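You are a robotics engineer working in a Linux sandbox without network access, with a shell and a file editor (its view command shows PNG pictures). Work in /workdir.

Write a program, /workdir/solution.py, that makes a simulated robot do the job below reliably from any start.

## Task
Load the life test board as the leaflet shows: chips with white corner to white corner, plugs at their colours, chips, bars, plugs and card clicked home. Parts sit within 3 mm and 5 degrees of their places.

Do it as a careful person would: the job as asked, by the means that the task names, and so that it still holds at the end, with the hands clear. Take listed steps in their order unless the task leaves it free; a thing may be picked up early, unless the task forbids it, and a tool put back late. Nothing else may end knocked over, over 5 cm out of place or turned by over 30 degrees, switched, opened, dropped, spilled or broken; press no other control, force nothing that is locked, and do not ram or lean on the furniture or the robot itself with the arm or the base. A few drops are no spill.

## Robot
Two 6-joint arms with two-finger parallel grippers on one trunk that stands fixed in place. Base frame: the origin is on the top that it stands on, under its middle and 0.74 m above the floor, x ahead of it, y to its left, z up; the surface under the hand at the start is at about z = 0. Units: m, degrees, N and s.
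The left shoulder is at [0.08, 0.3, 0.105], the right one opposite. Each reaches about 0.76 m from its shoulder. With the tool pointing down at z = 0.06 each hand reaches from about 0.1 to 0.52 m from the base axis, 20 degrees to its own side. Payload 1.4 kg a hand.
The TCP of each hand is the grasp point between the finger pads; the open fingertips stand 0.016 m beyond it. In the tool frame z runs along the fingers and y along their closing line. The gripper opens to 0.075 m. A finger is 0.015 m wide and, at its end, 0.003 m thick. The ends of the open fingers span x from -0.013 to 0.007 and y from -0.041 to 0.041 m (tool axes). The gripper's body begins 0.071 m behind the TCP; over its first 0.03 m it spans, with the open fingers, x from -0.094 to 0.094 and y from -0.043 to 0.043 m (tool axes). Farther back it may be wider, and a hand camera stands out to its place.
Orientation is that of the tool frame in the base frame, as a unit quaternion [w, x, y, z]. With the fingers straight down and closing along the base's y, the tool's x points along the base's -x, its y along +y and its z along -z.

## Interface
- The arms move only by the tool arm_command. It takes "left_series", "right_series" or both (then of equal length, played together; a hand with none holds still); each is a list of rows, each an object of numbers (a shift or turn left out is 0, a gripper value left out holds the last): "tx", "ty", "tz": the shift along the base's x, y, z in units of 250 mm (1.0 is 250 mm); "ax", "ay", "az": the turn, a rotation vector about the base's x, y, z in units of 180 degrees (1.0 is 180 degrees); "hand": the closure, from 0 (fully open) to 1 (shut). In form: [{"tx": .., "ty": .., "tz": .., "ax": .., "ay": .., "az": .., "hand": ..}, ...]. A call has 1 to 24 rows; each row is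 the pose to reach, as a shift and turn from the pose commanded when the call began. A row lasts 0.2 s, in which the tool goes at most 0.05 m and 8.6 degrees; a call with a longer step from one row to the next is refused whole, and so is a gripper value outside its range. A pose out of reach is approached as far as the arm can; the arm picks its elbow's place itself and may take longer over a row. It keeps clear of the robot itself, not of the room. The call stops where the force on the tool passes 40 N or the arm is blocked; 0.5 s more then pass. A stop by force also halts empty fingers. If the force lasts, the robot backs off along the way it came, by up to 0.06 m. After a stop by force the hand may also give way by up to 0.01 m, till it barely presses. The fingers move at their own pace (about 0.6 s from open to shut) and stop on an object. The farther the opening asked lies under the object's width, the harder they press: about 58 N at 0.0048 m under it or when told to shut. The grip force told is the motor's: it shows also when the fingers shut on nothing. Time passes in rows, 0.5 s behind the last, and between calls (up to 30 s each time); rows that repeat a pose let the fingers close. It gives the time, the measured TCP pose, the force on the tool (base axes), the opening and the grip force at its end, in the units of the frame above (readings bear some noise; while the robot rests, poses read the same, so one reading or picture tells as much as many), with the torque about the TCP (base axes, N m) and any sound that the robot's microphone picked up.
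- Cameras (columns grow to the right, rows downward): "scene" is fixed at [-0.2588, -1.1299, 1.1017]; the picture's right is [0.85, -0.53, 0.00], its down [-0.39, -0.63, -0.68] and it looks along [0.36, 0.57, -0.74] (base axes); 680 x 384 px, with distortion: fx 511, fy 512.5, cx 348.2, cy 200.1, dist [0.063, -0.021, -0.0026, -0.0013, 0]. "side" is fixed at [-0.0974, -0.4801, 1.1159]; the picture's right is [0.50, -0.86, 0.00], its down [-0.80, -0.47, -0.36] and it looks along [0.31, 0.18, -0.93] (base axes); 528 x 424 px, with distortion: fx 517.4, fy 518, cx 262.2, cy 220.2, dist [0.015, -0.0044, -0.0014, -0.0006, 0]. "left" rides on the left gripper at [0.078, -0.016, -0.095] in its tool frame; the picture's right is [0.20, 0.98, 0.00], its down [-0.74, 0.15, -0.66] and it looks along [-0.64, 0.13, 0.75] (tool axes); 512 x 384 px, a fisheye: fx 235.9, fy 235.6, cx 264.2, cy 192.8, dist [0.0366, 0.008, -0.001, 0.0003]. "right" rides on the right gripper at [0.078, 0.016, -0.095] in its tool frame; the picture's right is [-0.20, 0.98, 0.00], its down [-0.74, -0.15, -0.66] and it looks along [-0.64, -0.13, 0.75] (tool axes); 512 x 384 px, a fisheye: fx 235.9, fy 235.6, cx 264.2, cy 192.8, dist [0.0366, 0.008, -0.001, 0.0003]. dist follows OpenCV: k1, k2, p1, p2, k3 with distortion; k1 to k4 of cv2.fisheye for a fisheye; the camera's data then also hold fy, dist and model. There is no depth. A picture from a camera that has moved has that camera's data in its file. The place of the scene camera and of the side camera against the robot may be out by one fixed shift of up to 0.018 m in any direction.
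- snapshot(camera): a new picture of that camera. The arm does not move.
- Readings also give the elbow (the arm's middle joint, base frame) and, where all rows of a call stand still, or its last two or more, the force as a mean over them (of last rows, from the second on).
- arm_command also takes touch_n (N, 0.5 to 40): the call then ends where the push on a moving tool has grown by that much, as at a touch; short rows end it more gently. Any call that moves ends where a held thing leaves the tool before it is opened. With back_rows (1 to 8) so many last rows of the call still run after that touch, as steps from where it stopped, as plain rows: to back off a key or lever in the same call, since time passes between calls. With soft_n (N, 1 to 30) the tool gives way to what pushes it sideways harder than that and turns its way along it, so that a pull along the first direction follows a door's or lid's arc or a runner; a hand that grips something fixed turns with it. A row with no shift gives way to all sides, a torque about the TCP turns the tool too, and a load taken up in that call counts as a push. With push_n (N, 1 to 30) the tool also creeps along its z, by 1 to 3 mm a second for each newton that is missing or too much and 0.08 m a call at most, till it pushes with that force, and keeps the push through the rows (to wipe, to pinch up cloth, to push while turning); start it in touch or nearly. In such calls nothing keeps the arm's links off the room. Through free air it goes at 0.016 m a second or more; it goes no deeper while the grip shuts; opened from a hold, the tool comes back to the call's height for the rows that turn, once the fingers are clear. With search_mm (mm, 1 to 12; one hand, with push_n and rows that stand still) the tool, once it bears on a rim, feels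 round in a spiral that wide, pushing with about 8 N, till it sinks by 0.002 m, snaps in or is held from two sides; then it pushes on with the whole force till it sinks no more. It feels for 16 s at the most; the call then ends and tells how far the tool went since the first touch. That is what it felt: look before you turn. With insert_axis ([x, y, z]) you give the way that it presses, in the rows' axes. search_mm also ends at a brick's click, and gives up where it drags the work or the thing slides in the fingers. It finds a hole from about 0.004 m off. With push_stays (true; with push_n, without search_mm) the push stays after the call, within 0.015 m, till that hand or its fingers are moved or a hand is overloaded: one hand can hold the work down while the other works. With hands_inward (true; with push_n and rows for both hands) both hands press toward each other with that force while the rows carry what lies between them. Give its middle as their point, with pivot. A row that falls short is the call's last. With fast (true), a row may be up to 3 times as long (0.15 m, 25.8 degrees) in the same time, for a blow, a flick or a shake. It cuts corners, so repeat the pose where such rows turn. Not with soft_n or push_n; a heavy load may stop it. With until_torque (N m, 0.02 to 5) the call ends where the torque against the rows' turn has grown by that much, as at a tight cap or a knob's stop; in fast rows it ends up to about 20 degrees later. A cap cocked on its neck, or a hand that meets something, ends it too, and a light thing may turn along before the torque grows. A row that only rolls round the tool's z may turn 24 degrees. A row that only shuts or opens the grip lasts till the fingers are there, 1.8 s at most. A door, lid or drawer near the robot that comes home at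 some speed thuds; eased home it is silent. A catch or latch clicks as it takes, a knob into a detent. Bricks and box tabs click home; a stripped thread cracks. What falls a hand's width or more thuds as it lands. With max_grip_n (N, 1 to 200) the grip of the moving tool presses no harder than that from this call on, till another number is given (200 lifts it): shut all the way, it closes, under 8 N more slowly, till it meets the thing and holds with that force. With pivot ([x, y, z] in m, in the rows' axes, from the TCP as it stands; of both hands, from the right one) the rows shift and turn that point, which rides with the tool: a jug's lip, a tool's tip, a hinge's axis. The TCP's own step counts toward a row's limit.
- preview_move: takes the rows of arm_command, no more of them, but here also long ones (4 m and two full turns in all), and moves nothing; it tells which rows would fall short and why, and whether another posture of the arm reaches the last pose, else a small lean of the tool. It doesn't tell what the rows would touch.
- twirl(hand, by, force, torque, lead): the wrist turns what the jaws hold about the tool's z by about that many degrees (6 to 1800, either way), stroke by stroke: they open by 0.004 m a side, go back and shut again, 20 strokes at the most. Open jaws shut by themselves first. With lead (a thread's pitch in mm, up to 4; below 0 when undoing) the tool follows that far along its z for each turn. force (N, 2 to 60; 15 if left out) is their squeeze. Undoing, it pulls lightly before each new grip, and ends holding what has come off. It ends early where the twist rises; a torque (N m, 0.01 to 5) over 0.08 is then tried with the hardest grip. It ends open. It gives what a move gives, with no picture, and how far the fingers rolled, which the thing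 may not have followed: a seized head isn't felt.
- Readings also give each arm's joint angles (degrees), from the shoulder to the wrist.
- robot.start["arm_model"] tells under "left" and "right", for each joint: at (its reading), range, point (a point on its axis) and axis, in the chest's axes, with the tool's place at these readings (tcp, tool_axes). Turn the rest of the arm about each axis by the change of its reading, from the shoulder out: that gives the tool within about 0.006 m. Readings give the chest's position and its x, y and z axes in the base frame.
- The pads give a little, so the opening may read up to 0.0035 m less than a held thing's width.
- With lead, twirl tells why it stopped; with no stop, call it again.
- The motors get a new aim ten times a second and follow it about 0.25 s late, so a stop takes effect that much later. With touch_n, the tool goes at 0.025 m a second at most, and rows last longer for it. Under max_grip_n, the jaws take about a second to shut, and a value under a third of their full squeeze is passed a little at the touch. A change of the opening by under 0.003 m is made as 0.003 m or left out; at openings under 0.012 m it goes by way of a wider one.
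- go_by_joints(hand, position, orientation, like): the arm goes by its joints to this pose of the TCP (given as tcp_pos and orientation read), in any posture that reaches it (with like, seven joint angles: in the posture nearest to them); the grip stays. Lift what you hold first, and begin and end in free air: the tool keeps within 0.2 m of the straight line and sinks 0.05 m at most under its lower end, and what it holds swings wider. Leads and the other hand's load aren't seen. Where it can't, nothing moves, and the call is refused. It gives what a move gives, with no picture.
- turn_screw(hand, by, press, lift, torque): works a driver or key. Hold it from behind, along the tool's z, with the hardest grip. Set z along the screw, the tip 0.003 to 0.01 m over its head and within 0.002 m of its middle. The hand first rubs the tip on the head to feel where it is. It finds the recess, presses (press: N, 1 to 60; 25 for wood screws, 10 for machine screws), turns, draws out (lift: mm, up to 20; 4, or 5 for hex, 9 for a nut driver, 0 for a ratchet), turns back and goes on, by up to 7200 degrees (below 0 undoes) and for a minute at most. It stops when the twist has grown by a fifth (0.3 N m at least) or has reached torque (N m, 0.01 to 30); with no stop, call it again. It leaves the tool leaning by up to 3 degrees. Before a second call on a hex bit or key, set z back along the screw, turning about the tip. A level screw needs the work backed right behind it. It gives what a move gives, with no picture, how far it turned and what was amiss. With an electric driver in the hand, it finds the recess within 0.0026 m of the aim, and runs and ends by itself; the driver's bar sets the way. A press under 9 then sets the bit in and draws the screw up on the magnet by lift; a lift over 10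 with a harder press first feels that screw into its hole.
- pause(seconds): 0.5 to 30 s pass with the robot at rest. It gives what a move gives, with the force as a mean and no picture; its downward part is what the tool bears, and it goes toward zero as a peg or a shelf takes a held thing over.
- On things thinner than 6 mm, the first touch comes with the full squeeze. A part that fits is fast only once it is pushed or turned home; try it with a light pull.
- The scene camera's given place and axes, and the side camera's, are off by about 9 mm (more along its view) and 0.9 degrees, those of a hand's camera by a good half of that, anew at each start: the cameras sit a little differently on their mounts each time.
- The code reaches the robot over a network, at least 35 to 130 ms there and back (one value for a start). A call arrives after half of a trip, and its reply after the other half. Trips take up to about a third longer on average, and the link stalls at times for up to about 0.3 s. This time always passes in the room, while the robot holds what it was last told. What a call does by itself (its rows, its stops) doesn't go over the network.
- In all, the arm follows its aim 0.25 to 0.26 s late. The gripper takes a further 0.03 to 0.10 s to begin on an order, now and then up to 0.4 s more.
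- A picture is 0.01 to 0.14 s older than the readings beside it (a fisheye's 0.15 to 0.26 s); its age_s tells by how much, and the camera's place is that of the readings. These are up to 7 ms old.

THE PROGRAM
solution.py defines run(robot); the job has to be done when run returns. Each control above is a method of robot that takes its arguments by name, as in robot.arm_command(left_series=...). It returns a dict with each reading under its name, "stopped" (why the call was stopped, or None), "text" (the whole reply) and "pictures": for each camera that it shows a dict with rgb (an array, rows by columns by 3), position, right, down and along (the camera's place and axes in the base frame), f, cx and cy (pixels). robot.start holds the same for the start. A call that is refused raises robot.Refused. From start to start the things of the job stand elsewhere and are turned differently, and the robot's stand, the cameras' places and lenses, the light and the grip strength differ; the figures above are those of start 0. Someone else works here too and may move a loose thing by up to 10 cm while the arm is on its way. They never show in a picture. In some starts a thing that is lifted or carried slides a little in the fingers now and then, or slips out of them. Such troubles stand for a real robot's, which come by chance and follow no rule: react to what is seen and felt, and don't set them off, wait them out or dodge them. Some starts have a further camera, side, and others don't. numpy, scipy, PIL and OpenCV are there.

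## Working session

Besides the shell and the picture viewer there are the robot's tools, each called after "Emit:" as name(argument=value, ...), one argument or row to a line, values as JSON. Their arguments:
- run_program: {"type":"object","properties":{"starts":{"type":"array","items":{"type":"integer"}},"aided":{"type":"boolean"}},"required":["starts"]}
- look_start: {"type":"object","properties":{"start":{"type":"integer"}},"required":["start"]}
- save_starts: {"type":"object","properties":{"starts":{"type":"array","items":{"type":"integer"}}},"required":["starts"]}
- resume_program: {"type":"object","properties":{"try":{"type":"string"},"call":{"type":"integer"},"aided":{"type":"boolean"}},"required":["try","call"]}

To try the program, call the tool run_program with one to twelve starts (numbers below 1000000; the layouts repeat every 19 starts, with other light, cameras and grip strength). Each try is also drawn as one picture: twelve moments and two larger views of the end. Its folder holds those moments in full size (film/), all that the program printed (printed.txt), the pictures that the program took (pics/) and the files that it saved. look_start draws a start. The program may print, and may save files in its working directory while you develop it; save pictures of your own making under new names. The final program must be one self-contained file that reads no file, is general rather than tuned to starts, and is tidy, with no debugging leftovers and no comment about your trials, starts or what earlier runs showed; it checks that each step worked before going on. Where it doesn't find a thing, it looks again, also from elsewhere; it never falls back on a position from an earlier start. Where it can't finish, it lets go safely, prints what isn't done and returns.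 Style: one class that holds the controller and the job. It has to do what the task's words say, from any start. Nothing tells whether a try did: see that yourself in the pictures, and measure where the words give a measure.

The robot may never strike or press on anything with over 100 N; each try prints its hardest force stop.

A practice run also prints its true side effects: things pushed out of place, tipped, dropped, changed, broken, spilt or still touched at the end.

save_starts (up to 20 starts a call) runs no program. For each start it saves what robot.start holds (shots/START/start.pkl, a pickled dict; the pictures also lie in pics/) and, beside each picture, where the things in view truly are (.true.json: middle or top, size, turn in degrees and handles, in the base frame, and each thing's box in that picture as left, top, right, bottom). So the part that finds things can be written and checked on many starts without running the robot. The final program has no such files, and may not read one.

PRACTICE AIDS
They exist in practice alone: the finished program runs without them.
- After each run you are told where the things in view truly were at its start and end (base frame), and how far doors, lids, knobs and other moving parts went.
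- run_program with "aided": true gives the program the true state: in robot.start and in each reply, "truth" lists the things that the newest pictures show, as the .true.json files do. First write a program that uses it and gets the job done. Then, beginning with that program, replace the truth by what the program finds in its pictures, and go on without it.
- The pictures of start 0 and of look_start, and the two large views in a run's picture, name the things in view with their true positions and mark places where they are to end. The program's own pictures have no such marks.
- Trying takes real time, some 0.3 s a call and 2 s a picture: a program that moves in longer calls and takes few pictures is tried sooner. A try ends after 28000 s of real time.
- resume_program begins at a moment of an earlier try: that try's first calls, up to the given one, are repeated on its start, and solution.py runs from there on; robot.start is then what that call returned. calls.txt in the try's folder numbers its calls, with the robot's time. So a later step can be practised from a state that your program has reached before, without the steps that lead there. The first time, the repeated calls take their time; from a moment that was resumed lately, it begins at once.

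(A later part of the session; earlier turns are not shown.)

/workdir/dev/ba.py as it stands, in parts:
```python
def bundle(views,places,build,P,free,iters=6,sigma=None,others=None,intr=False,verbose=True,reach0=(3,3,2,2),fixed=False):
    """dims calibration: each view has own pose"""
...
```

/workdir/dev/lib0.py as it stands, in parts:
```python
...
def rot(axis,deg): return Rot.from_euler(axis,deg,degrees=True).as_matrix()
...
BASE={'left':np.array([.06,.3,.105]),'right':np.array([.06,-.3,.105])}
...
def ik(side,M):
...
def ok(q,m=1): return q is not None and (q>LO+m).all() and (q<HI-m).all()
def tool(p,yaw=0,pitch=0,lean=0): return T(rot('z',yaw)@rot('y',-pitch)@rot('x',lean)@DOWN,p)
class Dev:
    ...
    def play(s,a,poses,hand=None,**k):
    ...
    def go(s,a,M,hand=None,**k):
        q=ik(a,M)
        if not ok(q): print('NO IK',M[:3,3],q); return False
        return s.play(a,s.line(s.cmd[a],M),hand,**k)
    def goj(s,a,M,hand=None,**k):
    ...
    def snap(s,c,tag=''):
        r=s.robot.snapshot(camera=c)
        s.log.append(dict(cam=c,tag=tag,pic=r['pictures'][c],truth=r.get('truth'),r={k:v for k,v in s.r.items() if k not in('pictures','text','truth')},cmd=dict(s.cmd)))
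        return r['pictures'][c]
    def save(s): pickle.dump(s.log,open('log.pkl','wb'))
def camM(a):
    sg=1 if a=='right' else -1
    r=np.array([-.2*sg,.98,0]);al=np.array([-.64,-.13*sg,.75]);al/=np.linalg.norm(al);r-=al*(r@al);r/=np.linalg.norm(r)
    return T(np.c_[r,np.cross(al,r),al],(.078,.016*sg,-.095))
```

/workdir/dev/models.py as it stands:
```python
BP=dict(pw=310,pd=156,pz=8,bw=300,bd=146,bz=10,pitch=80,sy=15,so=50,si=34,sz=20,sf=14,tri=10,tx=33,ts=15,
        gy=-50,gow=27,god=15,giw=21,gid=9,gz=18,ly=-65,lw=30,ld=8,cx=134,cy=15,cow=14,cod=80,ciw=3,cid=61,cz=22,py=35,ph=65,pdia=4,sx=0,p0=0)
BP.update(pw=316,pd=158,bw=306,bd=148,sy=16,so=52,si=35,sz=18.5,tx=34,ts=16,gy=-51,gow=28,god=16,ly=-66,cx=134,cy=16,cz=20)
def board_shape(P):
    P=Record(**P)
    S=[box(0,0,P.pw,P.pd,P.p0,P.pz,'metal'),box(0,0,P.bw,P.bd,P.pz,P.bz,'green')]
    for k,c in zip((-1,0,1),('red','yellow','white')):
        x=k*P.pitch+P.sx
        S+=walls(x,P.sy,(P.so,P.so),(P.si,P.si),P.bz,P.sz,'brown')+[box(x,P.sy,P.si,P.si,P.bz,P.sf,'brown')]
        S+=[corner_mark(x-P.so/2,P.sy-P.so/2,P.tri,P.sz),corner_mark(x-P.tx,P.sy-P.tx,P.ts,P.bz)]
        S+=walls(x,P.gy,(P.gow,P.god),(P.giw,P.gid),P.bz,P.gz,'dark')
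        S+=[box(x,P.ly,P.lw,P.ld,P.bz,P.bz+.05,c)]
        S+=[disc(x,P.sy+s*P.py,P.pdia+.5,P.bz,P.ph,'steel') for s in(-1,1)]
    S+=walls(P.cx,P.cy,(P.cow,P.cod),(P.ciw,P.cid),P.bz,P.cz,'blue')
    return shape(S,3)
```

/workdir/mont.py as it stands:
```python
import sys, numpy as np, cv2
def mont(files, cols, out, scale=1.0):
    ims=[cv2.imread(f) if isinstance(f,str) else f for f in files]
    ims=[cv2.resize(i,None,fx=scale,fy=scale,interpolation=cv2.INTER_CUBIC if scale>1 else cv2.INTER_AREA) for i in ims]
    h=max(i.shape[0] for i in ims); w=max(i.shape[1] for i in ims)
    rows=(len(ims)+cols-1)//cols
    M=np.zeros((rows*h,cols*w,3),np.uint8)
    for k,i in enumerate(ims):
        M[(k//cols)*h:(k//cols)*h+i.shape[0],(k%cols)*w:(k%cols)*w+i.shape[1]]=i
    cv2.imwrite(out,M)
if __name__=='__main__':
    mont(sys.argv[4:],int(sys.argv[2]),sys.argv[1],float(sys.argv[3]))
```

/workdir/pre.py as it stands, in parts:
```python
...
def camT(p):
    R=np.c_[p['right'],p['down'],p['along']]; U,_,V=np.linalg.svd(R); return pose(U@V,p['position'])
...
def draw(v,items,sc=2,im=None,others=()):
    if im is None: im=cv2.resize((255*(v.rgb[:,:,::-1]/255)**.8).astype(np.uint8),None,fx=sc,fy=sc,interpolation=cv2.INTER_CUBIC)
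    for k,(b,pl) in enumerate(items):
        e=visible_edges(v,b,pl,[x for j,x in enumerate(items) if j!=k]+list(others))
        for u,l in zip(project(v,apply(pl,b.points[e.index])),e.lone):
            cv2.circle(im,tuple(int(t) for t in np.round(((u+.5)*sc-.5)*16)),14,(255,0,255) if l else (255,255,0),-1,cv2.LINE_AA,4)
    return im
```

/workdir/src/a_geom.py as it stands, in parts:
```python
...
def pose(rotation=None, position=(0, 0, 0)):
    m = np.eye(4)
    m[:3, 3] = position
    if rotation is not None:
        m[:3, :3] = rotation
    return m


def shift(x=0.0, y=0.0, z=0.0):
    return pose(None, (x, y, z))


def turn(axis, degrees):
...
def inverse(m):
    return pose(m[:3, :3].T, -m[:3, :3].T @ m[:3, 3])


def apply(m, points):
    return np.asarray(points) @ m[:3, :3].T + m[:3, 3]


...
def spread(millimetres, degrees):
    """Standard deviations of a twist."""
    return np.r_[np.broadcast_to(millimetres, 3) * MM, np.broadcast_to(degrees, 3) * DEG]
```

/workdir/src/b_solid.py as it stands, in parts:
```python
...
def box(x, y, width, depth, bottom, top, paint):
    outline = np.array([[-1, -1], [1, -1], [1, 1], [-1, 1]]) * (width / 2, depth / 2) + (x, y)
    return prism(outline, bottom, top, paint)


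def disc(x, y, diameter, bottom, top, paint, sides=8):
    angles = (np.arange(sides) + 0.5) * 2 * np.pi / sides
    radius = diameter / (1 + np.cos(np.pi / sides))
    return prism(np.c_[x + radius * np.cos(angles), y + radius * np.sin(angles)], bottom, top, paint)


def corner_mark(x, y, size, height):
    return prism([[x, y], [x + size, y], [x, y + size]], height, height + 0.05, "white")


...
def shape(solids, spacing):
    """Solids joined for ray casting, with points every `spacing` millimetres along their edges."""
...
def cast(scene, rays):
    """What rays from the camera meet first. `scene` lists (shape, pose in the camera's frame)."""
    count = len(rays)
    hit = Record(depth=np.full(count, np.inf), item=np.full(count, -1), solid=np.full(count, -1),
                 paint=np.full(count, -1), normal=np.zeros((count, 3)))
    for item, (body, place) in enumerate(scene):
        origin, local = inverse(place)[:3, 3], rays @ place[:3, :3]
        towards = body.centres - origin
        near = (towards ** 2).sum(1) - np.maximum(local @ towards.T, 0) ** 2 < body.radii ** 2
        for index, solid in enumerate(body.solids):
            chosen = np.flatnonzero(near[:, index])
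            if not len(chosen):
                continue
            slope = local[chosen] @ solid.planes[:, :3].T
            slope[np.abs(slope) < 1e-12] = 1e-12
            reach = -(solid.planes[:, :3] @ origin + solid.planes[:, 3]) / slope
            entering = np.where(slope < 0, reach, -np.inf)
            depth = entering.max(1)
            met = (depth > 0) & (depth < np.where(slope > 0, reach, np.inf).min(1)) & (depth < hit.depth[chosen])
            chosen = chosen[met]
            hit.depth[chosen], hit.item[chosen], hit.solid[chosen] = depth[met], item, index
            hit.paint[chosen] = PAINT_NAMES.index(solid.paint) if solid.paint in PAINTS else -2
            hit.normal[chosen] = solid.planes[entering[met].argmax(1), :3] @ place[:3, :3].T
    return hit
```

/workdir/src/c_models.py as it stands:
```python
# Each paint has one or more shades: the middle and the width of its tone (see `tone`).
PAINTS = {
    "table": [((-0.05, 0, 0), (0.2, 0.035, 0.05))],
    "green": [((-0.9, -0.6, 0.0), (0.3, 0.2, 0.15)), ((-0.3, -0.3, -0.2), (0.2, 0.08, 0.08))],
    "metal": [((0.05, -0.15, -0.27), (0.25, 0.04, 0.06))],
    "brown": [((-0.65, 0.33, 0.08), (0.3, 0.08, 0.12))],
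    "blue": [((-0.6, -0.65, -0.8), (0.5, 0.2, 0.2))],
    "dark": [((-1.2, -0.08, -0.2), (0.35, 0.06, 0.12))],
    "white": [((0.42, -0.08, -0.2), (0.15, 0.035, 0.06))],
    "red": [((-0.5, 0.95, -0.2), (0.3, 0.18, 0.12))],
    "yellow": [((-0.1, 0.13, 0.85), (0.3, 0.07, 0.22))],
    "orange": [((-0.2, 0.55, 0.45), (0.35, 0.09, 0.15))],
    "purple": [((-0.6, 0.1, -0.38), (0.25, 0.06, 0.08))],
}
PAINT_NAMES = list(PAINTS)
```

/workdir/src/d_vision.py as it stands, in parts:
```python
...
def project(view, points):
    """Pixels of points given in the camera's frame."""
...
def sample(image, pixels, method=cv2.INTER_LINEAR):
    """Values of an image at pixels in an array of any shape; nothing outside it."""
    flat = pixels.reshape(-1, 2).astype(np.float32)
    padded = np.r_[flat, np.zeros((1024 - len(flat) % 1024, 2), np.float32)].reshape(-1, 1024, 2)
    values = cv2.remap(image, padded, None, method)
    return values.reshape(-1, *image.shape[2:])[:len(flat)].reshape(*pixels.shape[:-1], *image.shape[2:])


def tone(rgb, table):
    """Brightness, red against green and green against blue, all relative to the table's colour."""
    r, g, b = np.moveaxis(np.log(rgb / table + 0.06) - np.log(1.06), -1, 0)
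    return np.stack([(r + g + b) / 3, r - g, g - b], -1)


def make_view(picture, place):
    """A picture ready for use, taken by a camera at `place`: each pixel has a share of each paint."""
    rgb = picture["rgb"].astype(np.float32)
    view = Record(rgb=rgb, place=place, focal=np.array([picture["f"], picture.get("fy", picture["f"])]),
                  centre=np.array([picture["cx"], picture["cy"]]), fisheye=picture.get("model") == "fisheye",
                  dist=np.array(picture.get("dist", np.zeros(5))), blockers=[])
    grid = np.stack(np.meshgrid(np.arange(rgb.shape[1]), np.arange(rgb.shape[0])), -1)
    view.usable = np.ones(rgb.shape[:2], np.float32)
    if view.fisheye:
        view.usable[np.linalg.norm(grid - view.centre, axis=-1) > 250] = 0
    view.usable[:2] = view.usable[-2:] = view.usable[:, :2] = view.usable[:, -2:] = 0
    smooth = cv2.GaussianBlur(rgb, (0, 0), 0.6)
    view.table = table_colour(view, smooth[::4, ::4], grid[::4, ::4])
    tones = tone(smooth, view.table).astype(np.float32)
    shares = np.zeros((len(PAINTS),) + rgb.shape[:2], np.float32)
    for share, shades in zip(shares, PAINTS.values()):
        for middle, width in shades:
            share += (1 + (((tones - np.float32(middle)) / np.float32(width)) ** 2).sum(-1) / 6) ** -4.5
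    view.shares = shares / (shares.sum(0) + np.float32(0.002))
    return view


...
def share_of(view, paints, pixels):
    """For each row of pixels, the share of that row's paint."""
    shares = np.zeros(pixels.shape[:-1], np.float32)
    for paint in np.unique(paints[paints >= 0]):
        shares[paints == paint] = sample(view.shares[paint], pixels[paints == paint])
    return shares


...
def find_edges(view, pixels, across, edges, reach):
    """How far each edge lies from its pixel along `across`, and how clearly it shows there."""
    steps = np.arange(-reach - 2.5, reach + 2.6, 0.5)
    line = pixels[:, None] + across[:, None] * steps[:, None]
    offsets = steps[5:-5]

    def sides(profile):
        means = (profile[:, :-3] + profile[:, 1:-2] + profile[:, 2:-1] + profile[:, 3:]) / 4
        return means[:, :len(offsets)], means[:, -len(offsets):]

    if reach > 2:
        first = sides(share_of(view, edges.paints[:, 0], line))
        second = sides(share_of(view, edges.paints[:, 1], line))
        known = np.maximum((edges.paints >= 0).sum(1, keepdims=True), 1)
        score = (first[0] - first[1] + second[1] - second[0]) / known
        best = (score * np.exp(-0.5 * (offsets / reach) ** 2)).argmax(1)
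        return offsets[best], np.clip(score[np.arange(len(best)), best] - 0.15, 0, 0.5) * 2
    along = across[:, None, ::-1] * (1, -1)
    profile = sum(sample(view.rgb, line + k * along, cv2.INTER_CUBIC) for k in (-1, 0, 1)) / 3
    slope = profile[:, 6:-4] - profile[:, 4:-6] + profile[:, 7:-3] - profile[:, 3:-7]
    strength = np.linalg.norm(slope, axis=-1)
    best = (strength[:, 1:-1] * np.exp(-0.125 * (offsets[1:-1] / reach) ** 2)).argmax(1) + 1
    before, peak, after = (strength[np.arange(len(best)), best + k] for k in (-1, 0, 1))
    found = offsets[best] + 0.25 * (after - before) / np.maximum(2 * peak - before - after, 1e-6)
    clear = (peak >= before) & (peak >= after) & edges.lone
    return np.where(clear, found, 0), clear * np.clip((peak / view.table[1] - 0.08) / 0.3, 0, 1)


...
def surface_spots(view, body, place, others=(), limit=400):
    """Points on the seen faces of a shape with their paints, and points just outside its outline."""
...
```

```bash
cd /workdir; python3 - <<'E'
s=open('src/d_vision.py').read()
s=s.replace("    tones = tone(smooth, view.table).astype(np.float32)\n","    view.light = (rgb / np.float32(view.table[1])) ** GAMMA\n    tones = tone(smooth, view.table).astype(np.float32)\n")
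s=s.replace("profile = sum(sample(view.rgb, line","profile = sum(sample(view.light, line")
s=s.replace("""    return np.where(clear, found, 0), clear * np.clip((peak / view.table[1] - 0.08) / 0.3, 0, 1)""","""    level = np.linalg.norm(profile[np.arange(len(best)), best + 5], axis=-1) + 0.01
    return np.where(clear, found, 0), clear * np.clip((peak / level ** (1 - 1 / GAMMA) / GAMMA - 0.06) / 0.25, 0, 1)""")
open('src/d_vision.py','w').write(s)
s=open('src/c_models.py').read()
s="GAMMA = 2.2\n"+s
open('src/c_models.py','w').write(s)
E
cat > tmp/t.py <<'E'
exec(open("pre.py").read());exec(open('dev/models.py').read());exec(open('dev/ba.py').read())
L=pickle.load(open('runs/004_start12/log.pkl','rb'))
PL0=pickle.load(open('tmp/pl12.pkl','rb'))
BP.update(pw=318,bw=308)
for cam,idx in (('right',list(range(14))),('left',[36,37,38,39,40])):
  for GAMMA in (1.6,2.2):
    V=[make_view(L[i]['pic'],camT(L[i]['pic'])) for i in idx];PL=[PL0[i] for i in idx]
    free=[k for k in BP if k not in('pitch','bz','py','ph','pdia','p0','sx')]
    P=bundle(V,PL,board_shape,BP,free,iters=8,intr=1,verbose=False,reach0=(3,2,2))
E
python3 tmp/t.py | sed 's/([0-9.]*)//g'
```

```text
7 matched 0.86 min 0.57 mederr 0.099
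pw=318.58 pd=158.28 pz=7.32 bw=308.02 bd=147.90 sy=16.06 so=51.66 si=35.15 sz=18.91 sf=14.64 tri=9.79 tx=34.15 ts=15.37 gy=-50.98 gow=27.68 god=15.85 giw=21.11 gid=9.11 gz=18.04 ly=-66.03 lw=30.19 ld=8.15 cx=134.00 cy=15.94 cow=13.71 cod=79.48 ciw=3.18 cid=61.02 cz=20.09
[235.944 235.456] [264.615 192.578] [ 0.037  0.008 -0.001  0.   ] [3.    0.214 0.258 0.368 0.309]
7 matched 0.85 min 0.54 mederr 0.107
pw=318.43 pd=158.29 pz=7.38 bw=308.22 bd=148.23 sy=15.97 so=51.50 si=35.37 sz=19.18 sf=14.48 tri=9.56 tx=34.05 ts=15.02 gy=-51.05 gow=27.68 god=15.95 giw=21.22 gid=9.27 gz=18.35 ly=-66.13 lw=29.96 ld=7.93 cx=133.97 cy=15.85 cow=13.49 cod=79.30 ciw=3.50 cid=61.24 cz=20.26
[236.185 235.687] [264.595 192.954] [ 0.037  0.008 -0.001  0.   ] [3.    0.219 0.264 0.375 0.318]
7 matched 0.86 min 0.81 mederr 0.095
pw=318.74 pd=157.80 pz=7.96 bw=307.95 bd=148.00 sy=15.94 so=51.68 si=35.16 sz=19.06 sf=14.47 tri=10.08 tx=34.08 ts=15.44 gy=-51.05 gow=27.75 god=15.83 giw=21.04 gid=9.07 gz=17.92 ly=-66.09 lw=30.31 ld=8.19 cx=134.36 cy=16.07 cow=14.06 cod=79.73 ciw=3.88 cid=61.42 cz=19.65
[234.984 234.528] [263.429 191.728] [ 0.037  0.008 -0.001  0.   ] [3.    0.43  0.543 0.621 0.618]
7 matched 0.85 min 0.78 mederr 0.105
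pw=317.31 pd=157.23 pz=8.60 bw=308.00 bd=148.36 sy=15.83 so=51.39 si=35.45 sz=19.48 sf=14.50 tri=9.65 tx=33.79 ts=14.87 gy=-51.08 gow=27.76 god=15.93 giw=21.22 gid=9.28 gz=18.31 ly=-66.12 lw=29.95 ld=7.86 cx=134.60 cy=16.08 cow=14.06 cod=79.79 ciw=2.53 cid=61.57 cz=20.04
[235.576 234.931] [264.143 192.558] [ 0.037  0.008 -0.001  0.   ] [3.    0.432 0.539 0.634 0.642]
```

```bash
cd /workdir; python3 - <<'E'
s=open('src/b_solid.py').read()
s=s.replace("""PAINT_NAMES.index(solid.paint) if solid.paint in PAINTS else -2""","""PAINT_CODES[solid.paint]""")
open('src/b_solid.py','w').write(s)
s=open('src/c_models.py').read()
s=s.replace("GAMMA = 2.2","GAMMA = 2.0").replace("PAINT_NAMES = list(PAINTS)\n",'PAINT_NAMES = list(PAINTS)\nPAINT_CODES = {name: code for code, name in enumerate(["hidden", "any", *PAINTS], -2)}\n')
open('src/c_models.py','w').write(s)
s=open('dev/models.py').read().replace("'steel'","'hidden'")
s+='''
BP.update(pw=318,pd=158,pz=8,bw=308,bd=148,sy=16,so=51.6,si=35.2,sz=19,sf=14.5,tri=9.7,tx=34,ts=15,gy=-51,gow=27.6,god=15.8,giw=21.2,gid=9.2,gz=18,ly=-66,cx=134,cy=16,cow=13.6,cod=79.6,ciw=3.2,cid=61.2,cz=20)
CH=dict(w=40,pin=34,z0=5,z1=8,lid=24,z2=9,tri=10,t0=20)
def chip_shape(P):
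    P=Record(**P)
    return shape([box(0,0,P.pin,P.pin,0,P.z0,'hidden'),box(0,0,P.w,P.w,P.z0,P.z1,'purple'),box(0,0,P.lid,P.lid,P.z1,P.z2,'yellow'),corner_mark(-P.t0,-P.t0,P.tri,P.z1)],1.5)
HS=dict(w=44,l=86,zb=4,fl=52,ft=2,fx=21,z=26,hy=35,hd=6)
def sink_shape(P):
    P=Record(**P)
    return shape([box(0,0,P.w,P.l,0,P.zb,'blue')]+[box(x,0,P.ft,P.fl,P.zb,P.z,'blue') for x in np.linspace(-P.fx,P.fx,8)]+[disc(0,s*P.hy,P.hd,P.zb,P.zb+.05,'any',12) for s in(-1,1)],2)
BA=dict(w=16,l=86,z0=0,z=11,hy=35,hd=6)
def bar_shape(P):
    P=Record(**P)
    return shape([box(0,0,P.w,P.l,P.z0,P.z,'orange')]+[disc(0,s*P.hy,P.hd,P.z,P.z+.05,'any',12) for s in(-1,1)],1.5)
PG=dict(w=26,d=14,z=28,z0=8,nw=20,nd=8,n0=0)
def plug_shape(P,c='red'):
    P=Record(**P)
    return shape([box(0,0,P.nw,P.nd,P.n0,P.z0,'dark'),box(0,0,P.w,P.d,P.z0,P.z,c)],1)
CA=dict(t=2,w=60,pz=46,hw=12,hl=44,h0=44,z=56,ct=7,cl=40,c0=16,c1=34,bw=30,bl=80,bz=10)
def card_shape(P):
    P=Record(**P)
    return shape([box(0,0,P.t,P.w,0,P.pz,'green'),box(0,0,P.hw,P.hl,P.h0,P.z,'white'),box(0,0,P.ct,P.cl,P.c0,P.c1,'dark')],1.5)
'''
open('dev/models.py','w').write(s)
E
cat > dev/crude.py <<'E'
def coarse(v,b,W,rng=.03,others=()):
    """slide the shape over the table for the best paint match"""
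    pl=inverse(v.place)@W
    sp=surface_spots(v,b,pl,others)
    g=np.arange(-rng,rng,.002);best=(-9,None)
    D=np.stack(np.meshgrid(g,g,[0]),-1).reshape(-1,1,3)
    main=np.bincount(sp.paints).argmax()
    for a in (-6,0,6):
        W2=pose(turn('z',a)[:3,:3]@W[:3,:3],W[:3,3])
        ins=project(v,apply(inverse(v.place),apply(W2,sp.points)[None]+D))
        out=project(v,apply(inverse(v.place),apply(W2,sp.outside)[None]+D))
        sc=share_of(v,sp.paints,ins.transpose(1,0,2)).mean(0)-sample(v.shares[main],out).mean(1)
        k=sc.argmax()
        if sc[k]>best[0]: best=(sc[k],shift(*D[k,0])@W2)
    return inverse(v.place)@best[1]
def crop(v,items,sc=5,size=130,others=()):
    im=draw(v,items,sc,others=others);b,pl=items[0];c=(project(v,apply(pl,b.corners.mean(0)))*sc).astype(int);h=size*sc//2
    im=cv2.copyMakeBorder(im,h,h,h,h,0);return im[max(c[1],0):c[1]+2*h,max(c[0],0):c[0]+2*h]
E
cat > tmp/t.py <<'E'
exec(open("pre.py").read());exec(open('dev/models.py').read());exec(open('dev/ba.py').read());exec(open('dev/crude.py').read())
L=pickle.load(open('runs/004_start12/log.pkl','rb'))
def W(x,y,z,yaw): return shift(x,y,z)@turn('z',yaw)
lie=turn('x',90)@shift(0,0,-.014)
jobs=[('chip',chip_shape,CH,['z0','lid','z2','tri','t0'],[(i,W(.212,.222,.012,-94)) for i in(30,31,32,33)]+[(i,W(.208,.148,.012,-94)) for i in(30,31,33,38)]+[(i,W(.217,.297,.012,-94)) for i in(30,31,32,33)]),
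('sink',sink_shape,HS,['w','zb','fl','ft','fx','z','hy','hd'],[(i,W(.331,.156,0,128)) for i in(34,35,33,36,37,39)]+[(i,W(.367,.014,0,-8)) for i in(6,7,10,5,35)]),
('bar',bar_shape,BA,['w','z0','hy','hd'],[(i,W(.264,-.304,0,-73)) for i in(23,22,24,26,14,15,0,1,13)]+[(i,W(.431,-.294,0,-176)) for i in(17,18,19)]),
('plug',plug_shape,PG,['d','z0','nw','nd','n0'],[(i,W(.373,-.398,.007,-171)@lie) for i in(18,19,20,17,21,27)]),
('card',card_shape,CA,['t','pz','hl','h0','ct','cl','c0','c1','hw'],[(i,W(.358,-.226,.004,-102)@turn('y',-3)) for i in(15,16,14,12,2,1,27)])]
ims=[]
for name,build,P,free,obs in jobs:
    V=[];PL=[];b=build(P);O=[]
    for i,w in obs:
        v=make_view(L[i]['pic'],camT(L[i]['pic']))
        pl=coarse(v,b,w)
        oth=[(shape([box(0,0,30,80,-4,10,'dark')],5),pl)] if name=='card' else []
        r=fit(v,b,pl,spread(10,6),oth);print(i,round(r.matched,2),end='; ')
        V.append(v);PL.append(r.place);O.append([(o[0],r.place) for o in oth])
    P=bundle(V,PL,build,P,free,iters=8,verbose=False,reach0=(3,2,2),others=O)
    ims+=[crop(V[k],[(build(P),PL[k])],4,120,O[k]) for k in range(3)]
mont(ims,5,'tmp/a.png')
E
python3 tmp/t.py
```

```text
30 0.95; 31 0.78; 32 0.75; 33 0.94; 30 0.97; 31 0.78; 33 0.96; 38 0.98; 30 0.99; 31 0.66; 32 0.94; 33 0.9; 7 matched 0.84 min 0.69 mederr 0.080
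z0=4.13(0.18) lid=23.78(0.05) z2=9.23(0.07) tri=10.48(0.11) t0=19.76(0.05)
34 0.74; 35 0.86; 33 0.95; 36 0.88; 37 0.77; 39 0.06; 6 0.88; 7 0.89; 10 0.86; 5 0.88; 35 0.81; 7 matched 0.90 min 0.82 mederr 0.089
w=43.70(0.09) zb=5.26(0.10) fl=51.97(0.08) ft=2.17(0.02) fx=21.10(0.04) z=26.28(0.13) hy=35.14(0.07) hd=6.76(0.08)
23 0.86; 22 0.94; 24 0.9; 26 0.9; 14 0.94; 15 0.61; 0 0.93; 1 0.92; 13 0.75; 17 0.95; 18 0.94; 19 0.97; 7 matched 0.91 min 0.72 mederr 0.071
w=15.68(0.05) z0=-0.05(0.08) hy=35.10(0.05) hd=6.53(0.06)
18 0.55; 19 0.88; 20 0.91; 17 0.92; 21 0.96; 27 0.63; 7 matched 0.94 min 0.91 mederr 0.111
d=14.33(0.19) z0=8.33(0.06) nw=20.16(0.12) nd=8.80(0.25) n0=0.21(0.09)
15 0.56; 16 0.71; 14 0.65; 12 0.7; 2 0.63; 1 0.89; 27 0.46; 7 matched 0.69 min 0.50 mederr 0.119
t=2.29(0.13) pz=42.19(0.27) hl=42.87(0.25) h0=43.35(0.19) ct=9.56(0.17) cl=39.49(0.48) c0=17.90(1.08) c1=34.18(0.33) hw=11.20(0.08)
```

View /workdir/tmp/a.png

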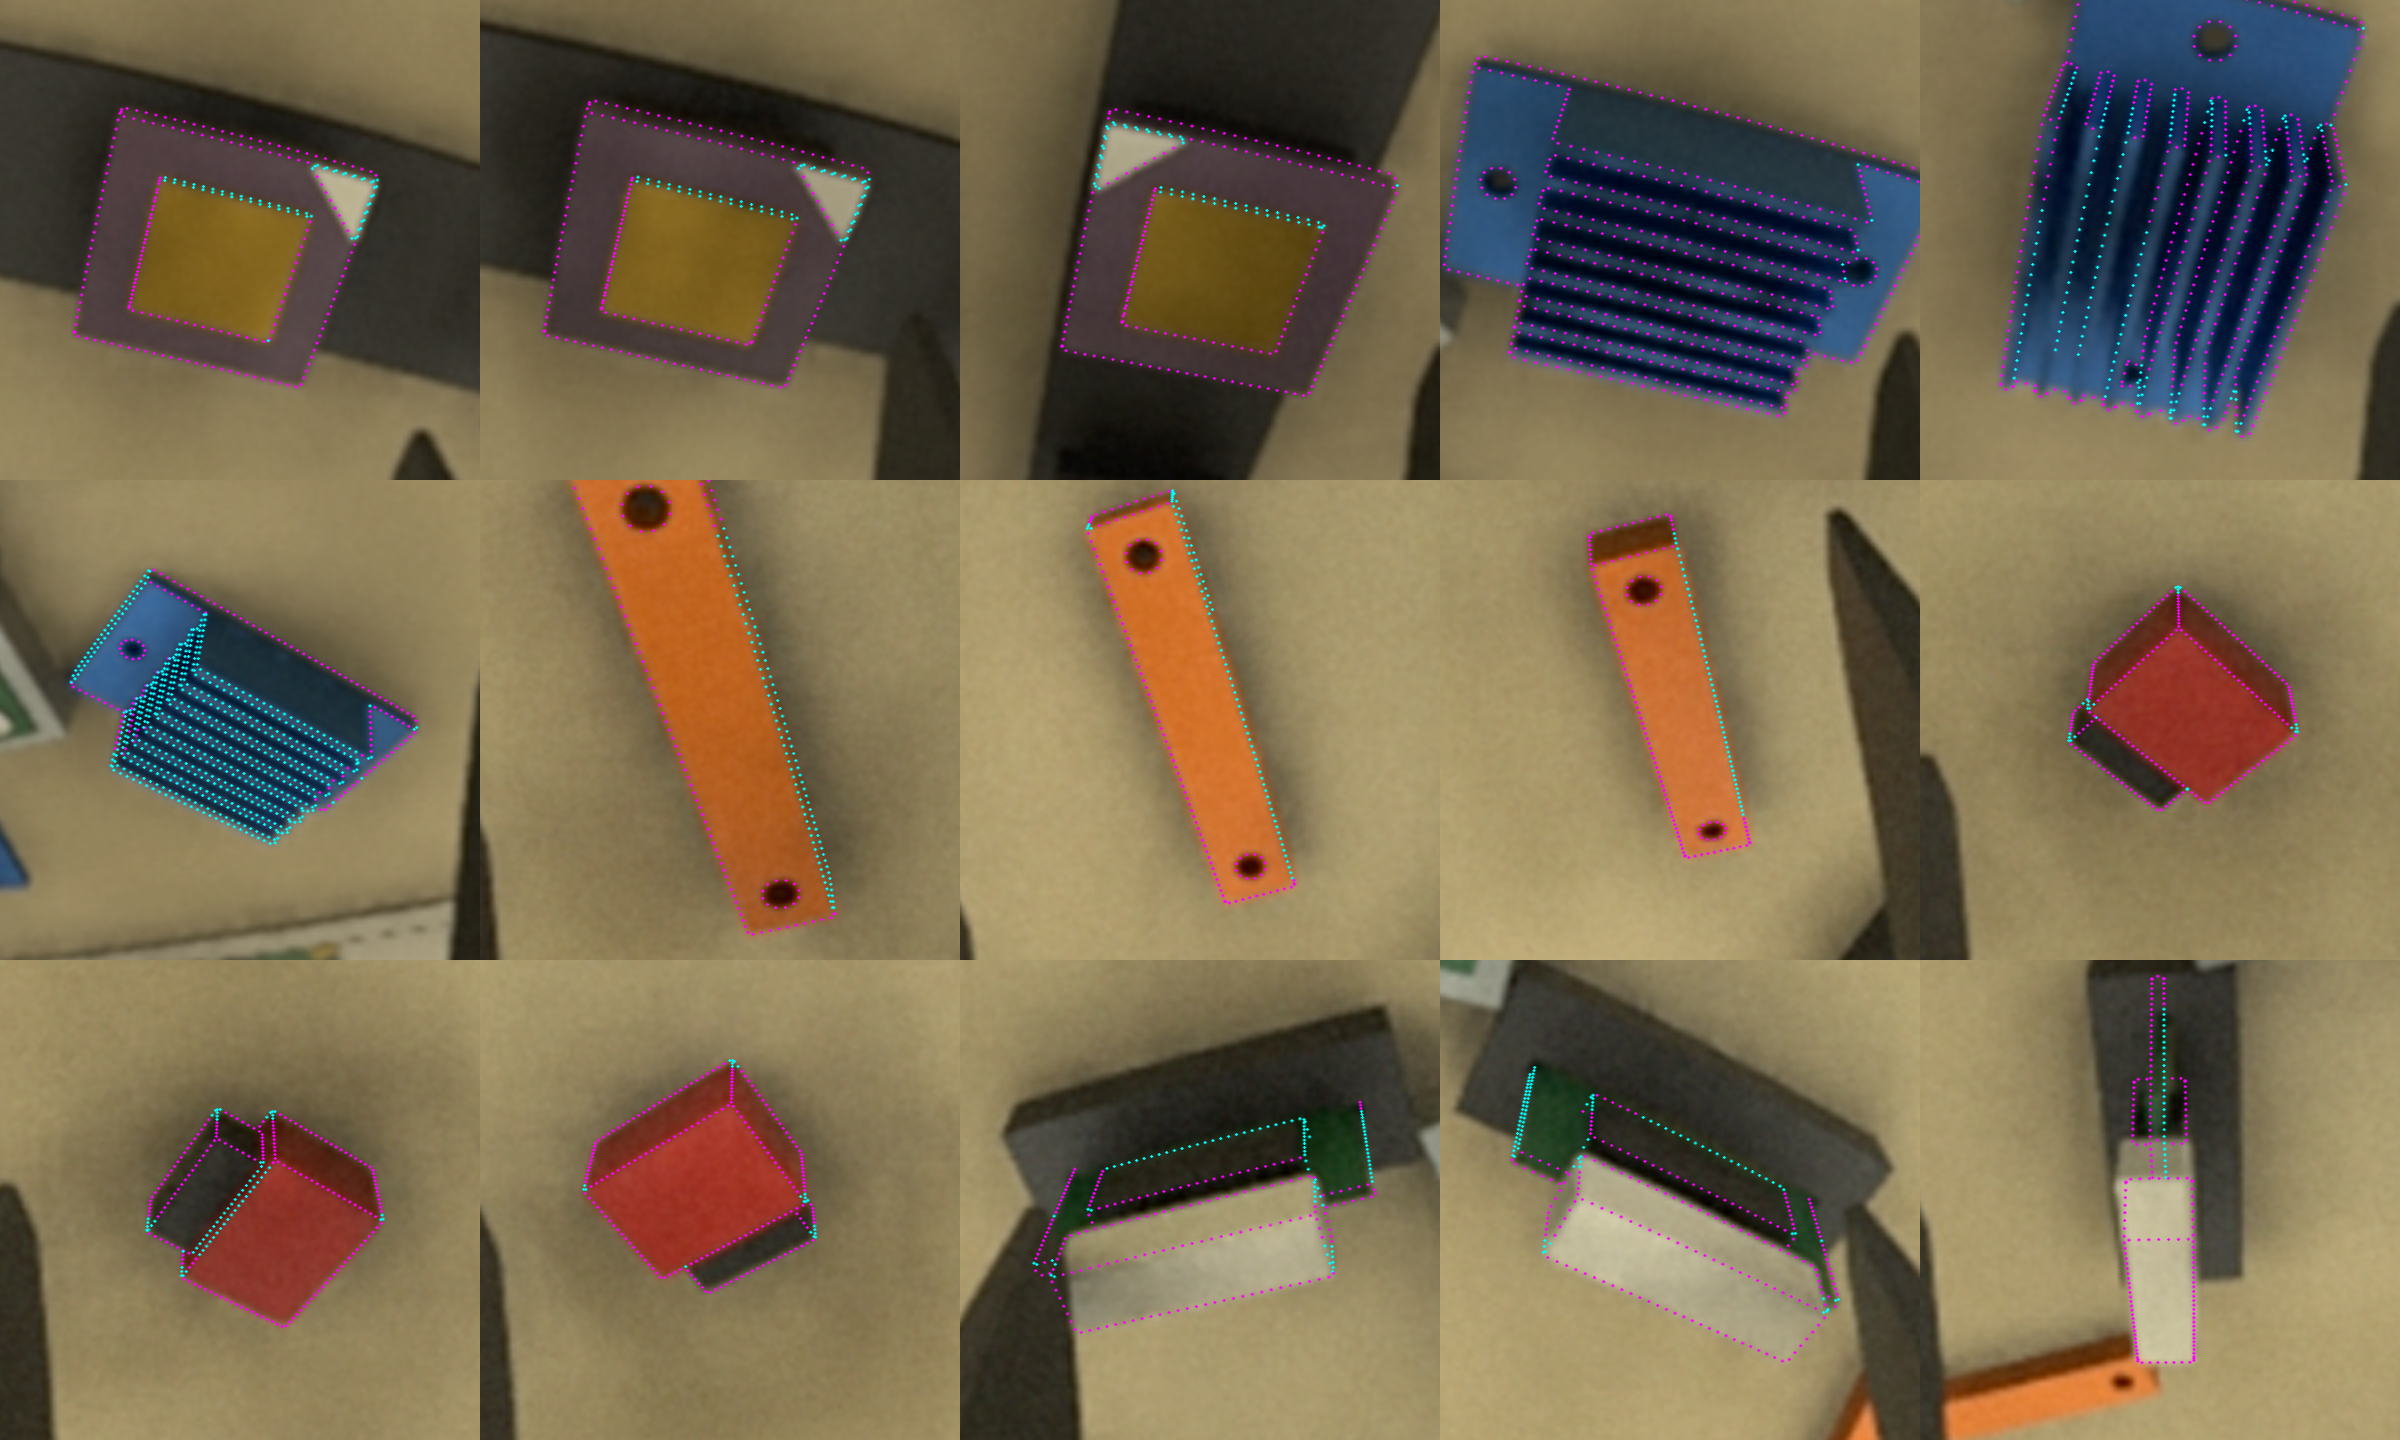

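```bash
cd /workdir; cat > dev/e3.py <<'E'
def run(robot):
    d=Dev(robot)
    rng=np.random.default_rng(1)
    R='right'
    d.go(R,tool((.32,-.29,.14)))
    C=np.array([.24,-.045,0])
    n=0
    while n<45:
        yaw=rng.uniform(-60,140);pt=rng.uniform(-20,30);ln=rng.uniform(-20,20)
        p=C+[rng.uniform(-.07,.05),rng.uniform(-.14,.12),rng.uniform(.105,.16)]
        M=tool(p,yaw,pt,ln);q=ik(R,M)
        if not ok(q,4): continue
        cam=(M@camM(R))[:3,3];body=(M@[-.094,0,-.071,1])[:3]
        if cam[2]<.13 or body[2]<.13 or np.hypot(*(cam-BASE[R])[:2])<.15 or body[0]>.41: continue
        d.goj(R,M);d.snap(R,'b');n+=1
        if n%9==0:
            for k in range(8):
                M2=M.copy();M2[:3,3]+=np.array([[1,0,0],[-1,0,0],[0,1,0],[0,-1,0],[0,0,1],[0,0,0],[0,0,0],[0,0,0]][k])*.008
                if k>5: M2[:3,:3]=rot('z',5*(2*k-13))@M2[:3,:3]
                d.play(R,[M2,M2,M]);d.snap(R,'r')
    d.goj(R,tool((.3,-.5,.12)))
    for h in (0,.2,.4,.6,.8,1):
        d.play(R,[d.cmd[R]]*3,hand=h);d.snap(R,'f')
    d.save()
E
cat dev/lib0.py dev/e3.py > solution.py
```

```text
(no output)
```

Emit:
run_program(
  starts=[12,31,50],
)

```text
start 12: the program ran to its end; ended at 183 s after 184 calls; force stops 0; side effects: none; picture: runs/005_start12/film.png
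truly, at the start (base frame, m): heat sink middle [0.389, 0.351, 0.013], turned -115.0 degrees; heat sink middle [0.331, 0.156, 0.013], turned 128.0 degrees; heat sink middle [0.367, 0.014, 0.013], turned -8.0 degrees; ceramic chip middle [0.217, 0.297, 0.017], turned -94.0 degrees; clamp bar middle [0.264, -0.304, 0.006], turned -73.0 degrees; red load plug middle [0.373, -0.398, 0.007], turned -171.0 degrees; ceramic chip middle [0.212, 0.222, 0.017], turned -94.0 degrees; clamp bar middle [0.431, -0.294, 0.006], turned -176.0 degrees; yellow load plug middle [0.002, -0.191, 0.007], turned -109.0 degrees; ceramic chip middle [0.208, 0.148, 0.017], turned -94.0 degrees; clamp bar middle [0.231, -0.474, 0.006], turned 164.0 degrees; white load plug middle [0.137, -0.232, 0.007], turned 147.0 degrees; pattern card middle [0.357, -0.227, 0.032], turned -102.0 degrees; card block middle [0.358, -0.226, 0.007], turned -102.0 degrees; chip stand middle [0.212, 0.222, 0.006], turned -94.0 degrees; plug carrier middle [0.18, -0.335, 0.005], turned -90.0 degrees
truly, at the end (base frame, m): heat sink middle [0.389, 0.351, 0.013], turned -115.0 degrees; heat sink middle [0.331, 0.156, 0.013], turned 128.0 degrees; heat sink middle [0.367, 0.014, 0.013], turned -8.0 degrees; ceramic chip middle [0.217, 0.297, 0.017], turned -94.0 degrees; clamp bar middle [0.264, -0.304, 0.006], turned -73.0 degrees; red load plug middle [0.373, -0.398, 0.007], turned -171.0 degrees; ceramic chip middle [0.212, 0.222, 0.017], turned -94.0 degrees; clamp bar middle [0.431, -0.294, 0.006], turned -176.0 degrees; yellow load plug middle [0.002, -0.191, 0.007], turned -109.0 degrees; ceramic chip middle [0.208, 0.148, 0.017], turned -94.0 degrees; clamp bar middle [0.231, -0.474, 0.006], turned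 164.0 degrees; white load plug middle [0.137, -0.232, 0.007], turned 147.0 degrees; pattern card middle [0.357, -0.227, 0.032], turned -102.0 degrees; chip stand middle [0.212, 0.222, 0.006], turned -94.0 degrees; plug carrier middle [0.18, -0.335, 0.005], turned -90.0 degrees; board leaflet middle [0.539, 0.056, 0.133], turned -88.0 degrees

start 31: the program ran to its end; ended at 181 s after 184 calls; force stops 0; side effects: none; picture: runs/005_start31/film.png
truly, at the start (base frame, m): heat sink middle [0.389, 0.351, 0.013], turned -115.0 degrees; heat sink middle [0.331, 0.156, 0.013], turned 128.0 degrees; heat sink middle [0.367, 0.014, 0.013], turned -8.0 degrees; ceramic chip middle [0.217, 0.297, 0.017], turned -94.0 degrees; clamp bar middle [0.264, -0.304, 0.006], turned -73.0 degrees; red load plug middle [0.373, -0.398, 0.007], turned -171.0 degrees; ceramic chip middle [0.212, 0.222, 0.017], turned -94.0 degrees; clamp bar middle [0.431, -0.294, 0.006], turned -176.0 degrees; yellow load plug middle [0.002, -0.191, 0.007], turned -109.0 degrees; ceramic chip middle [0.208, 0.148, 0.017], turned -94.0 degrees; clamp bar middle [0.231, -0.474, 0.006], turned 164.0 degrees; white load plug middle [0.137, -0.232, 0.007], turned 147.0 degrees; pattern card middle [0.357, -0.227, 0.032], turned -102.0 degrees; card block middle [0.358, -0.226, 0.007], turned -102.0 degrees; chip stand middle [0.212, 0.222, 0.006], turned -94.0 degrees; plug carrier middle [0.18, -0.335, 0.005], turned -90.0 degrees
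truly, at the end (base frame, m): heat sink middle [0.389, 0.351, 0.013], turned -115.0 degrees; heat sink middle [0.331, 0.156, 0.013], turned 128.0 degrees; heat sink middle [0.367, 0.014, 0.013], turned -8.0 degrees; ceramic chip middle [0.217, 0.297, 0.017], turned -94.0 degrees; clamp bar middle [0.264, -0.304, 0.006], turned -73.0 degrees; red load plug middle [0.373, -0.398, 0.007], turned -171.0 degrees; ceramic chip middle [0.212, 0.222, 0.017], turned -94.0 degrees; clamp bar middle [0.431, -0.294, 0.006], turned -176.0 degrees; yellow load plug middle [0.002, -0.191, 0.007], turned -109.0 degrees; ceramic chip middle [0.208, 0.148, 0.017], turned -94.0 degrees; clamp bar middle [0.231, -0.474, 0.006], turned 164.0 degrees; white load plug middle [0.137, -0.232, 0.007], turned 147.0 degrees; pattern card middle [0.357, -0.227, 0.032], turned -102.0 degrees; chip stand middle [0.212, 0.222, 0.006], turned -94.0 degrees; plug carrier middle [0.18, -0.335, 0.005], turned -90.0 degrees; board leaflet middle [0.539, 0.056, 0.133], turned -88.0 degrees

start 50: the program ran to its end; ended at 186 s after 184 calls; force stops 0; side effects: none; picture: runs/005_start50/film.png
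truly, at the start (base frame, m): heat sink middle [0.389, 0.351, 0.013], turned -115.0 degrees; heat sink middle [0.331, 0.156, 0.013], turned 128.0 degrees; heat sink middle [0.367, 0.014, 0.013], turned -8.0 degrees; ceramic chip middle [0.217, 0.297, 0.017], turned -94.0 degrees; clamp bar middle [0.264, -0.304, 0.006], turned -73.0 degrees; red load plug middle [0.373, -0.398, 0.007], turned -171.0 degrees; ceramic chip middle [0.212, 0.222, 0.017], turned -94.0 degrees; clamp bar middle [0.431, -0.294, 0.006], turned -176.0 degrees; yellow load plug middle [0.002, -0.191, 0.007], turned -109.0 degrees; ceramic chip middle [0.208, 0.148, 0.017], turned -94.0 degrees; clamp bar middle [0.231, -0.474, 0.006], turned 164.0 degrees; white load plug middle [0.137, -0.232, 0.007], turned 147.0 degrees; pattern card middle [0.357, -0.227, 0.032], turned -102.0 degrees; card block middle [0.358, -0.226, 0.007], turned -102.0 degrees; chip stand middle [0.212, 0.222, 0.006], turned -94.0 degrees; plug carrier middle [0.18, -0.335, 0.005], turned -90.0 degrees
truly, at the end (base frame, m): heat sink middle [0.389, 0.351, 0.013], turned -115.0 degrees; heat sink middle [0.331, 0.156, 0.013], turned 128.0 degrees; heat sink middle [0.367, 0.014, 0.013], turned -8.0 degrees; ceramic chip middle [0.217, 0.297, 0.017], turned -94.0 degrees; clamp bar middle [0.264, -0.304, 0.006], turned -73.0 degrees; red load plug middle [0.373, -0.398, 0.007], turned -171.0 degrees; ceramic chip middle [0.212, 0.222, 0.017], turned -94.0 degrees; clamp bar middle [0.431, -0.294, 0.006], turned -176.0 degrees; yellow load plug middle [0.002, -0.191, 0.007], turned -109.0 degrees; ceramic chip middle [0.208, 0.148, 0.017], turned -94.0 degrees; clamp bar middle [0.231, -0.474, 0.006], turned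 164.0 degrees; white load plug middle [0.137, -0.232, 0.007], turned 147.0 degrees; pattern card middle [0.357, -0.227, 0.032], turned -102.0 degrees; chip stand middle [0.212, 0.222, 0.006], turned -94.0 degrees; plug carrier middle [0.18, -0.335, 0.005], turned -90.0 degrees; board leaflet middle [0.539, 0.056, 0.133], turned -88.0 degrees
```

```bash
ls /workdir/runs
```

```text
002_start6
003_start12
004_start12
005_start12
005_start31
005_start50
```

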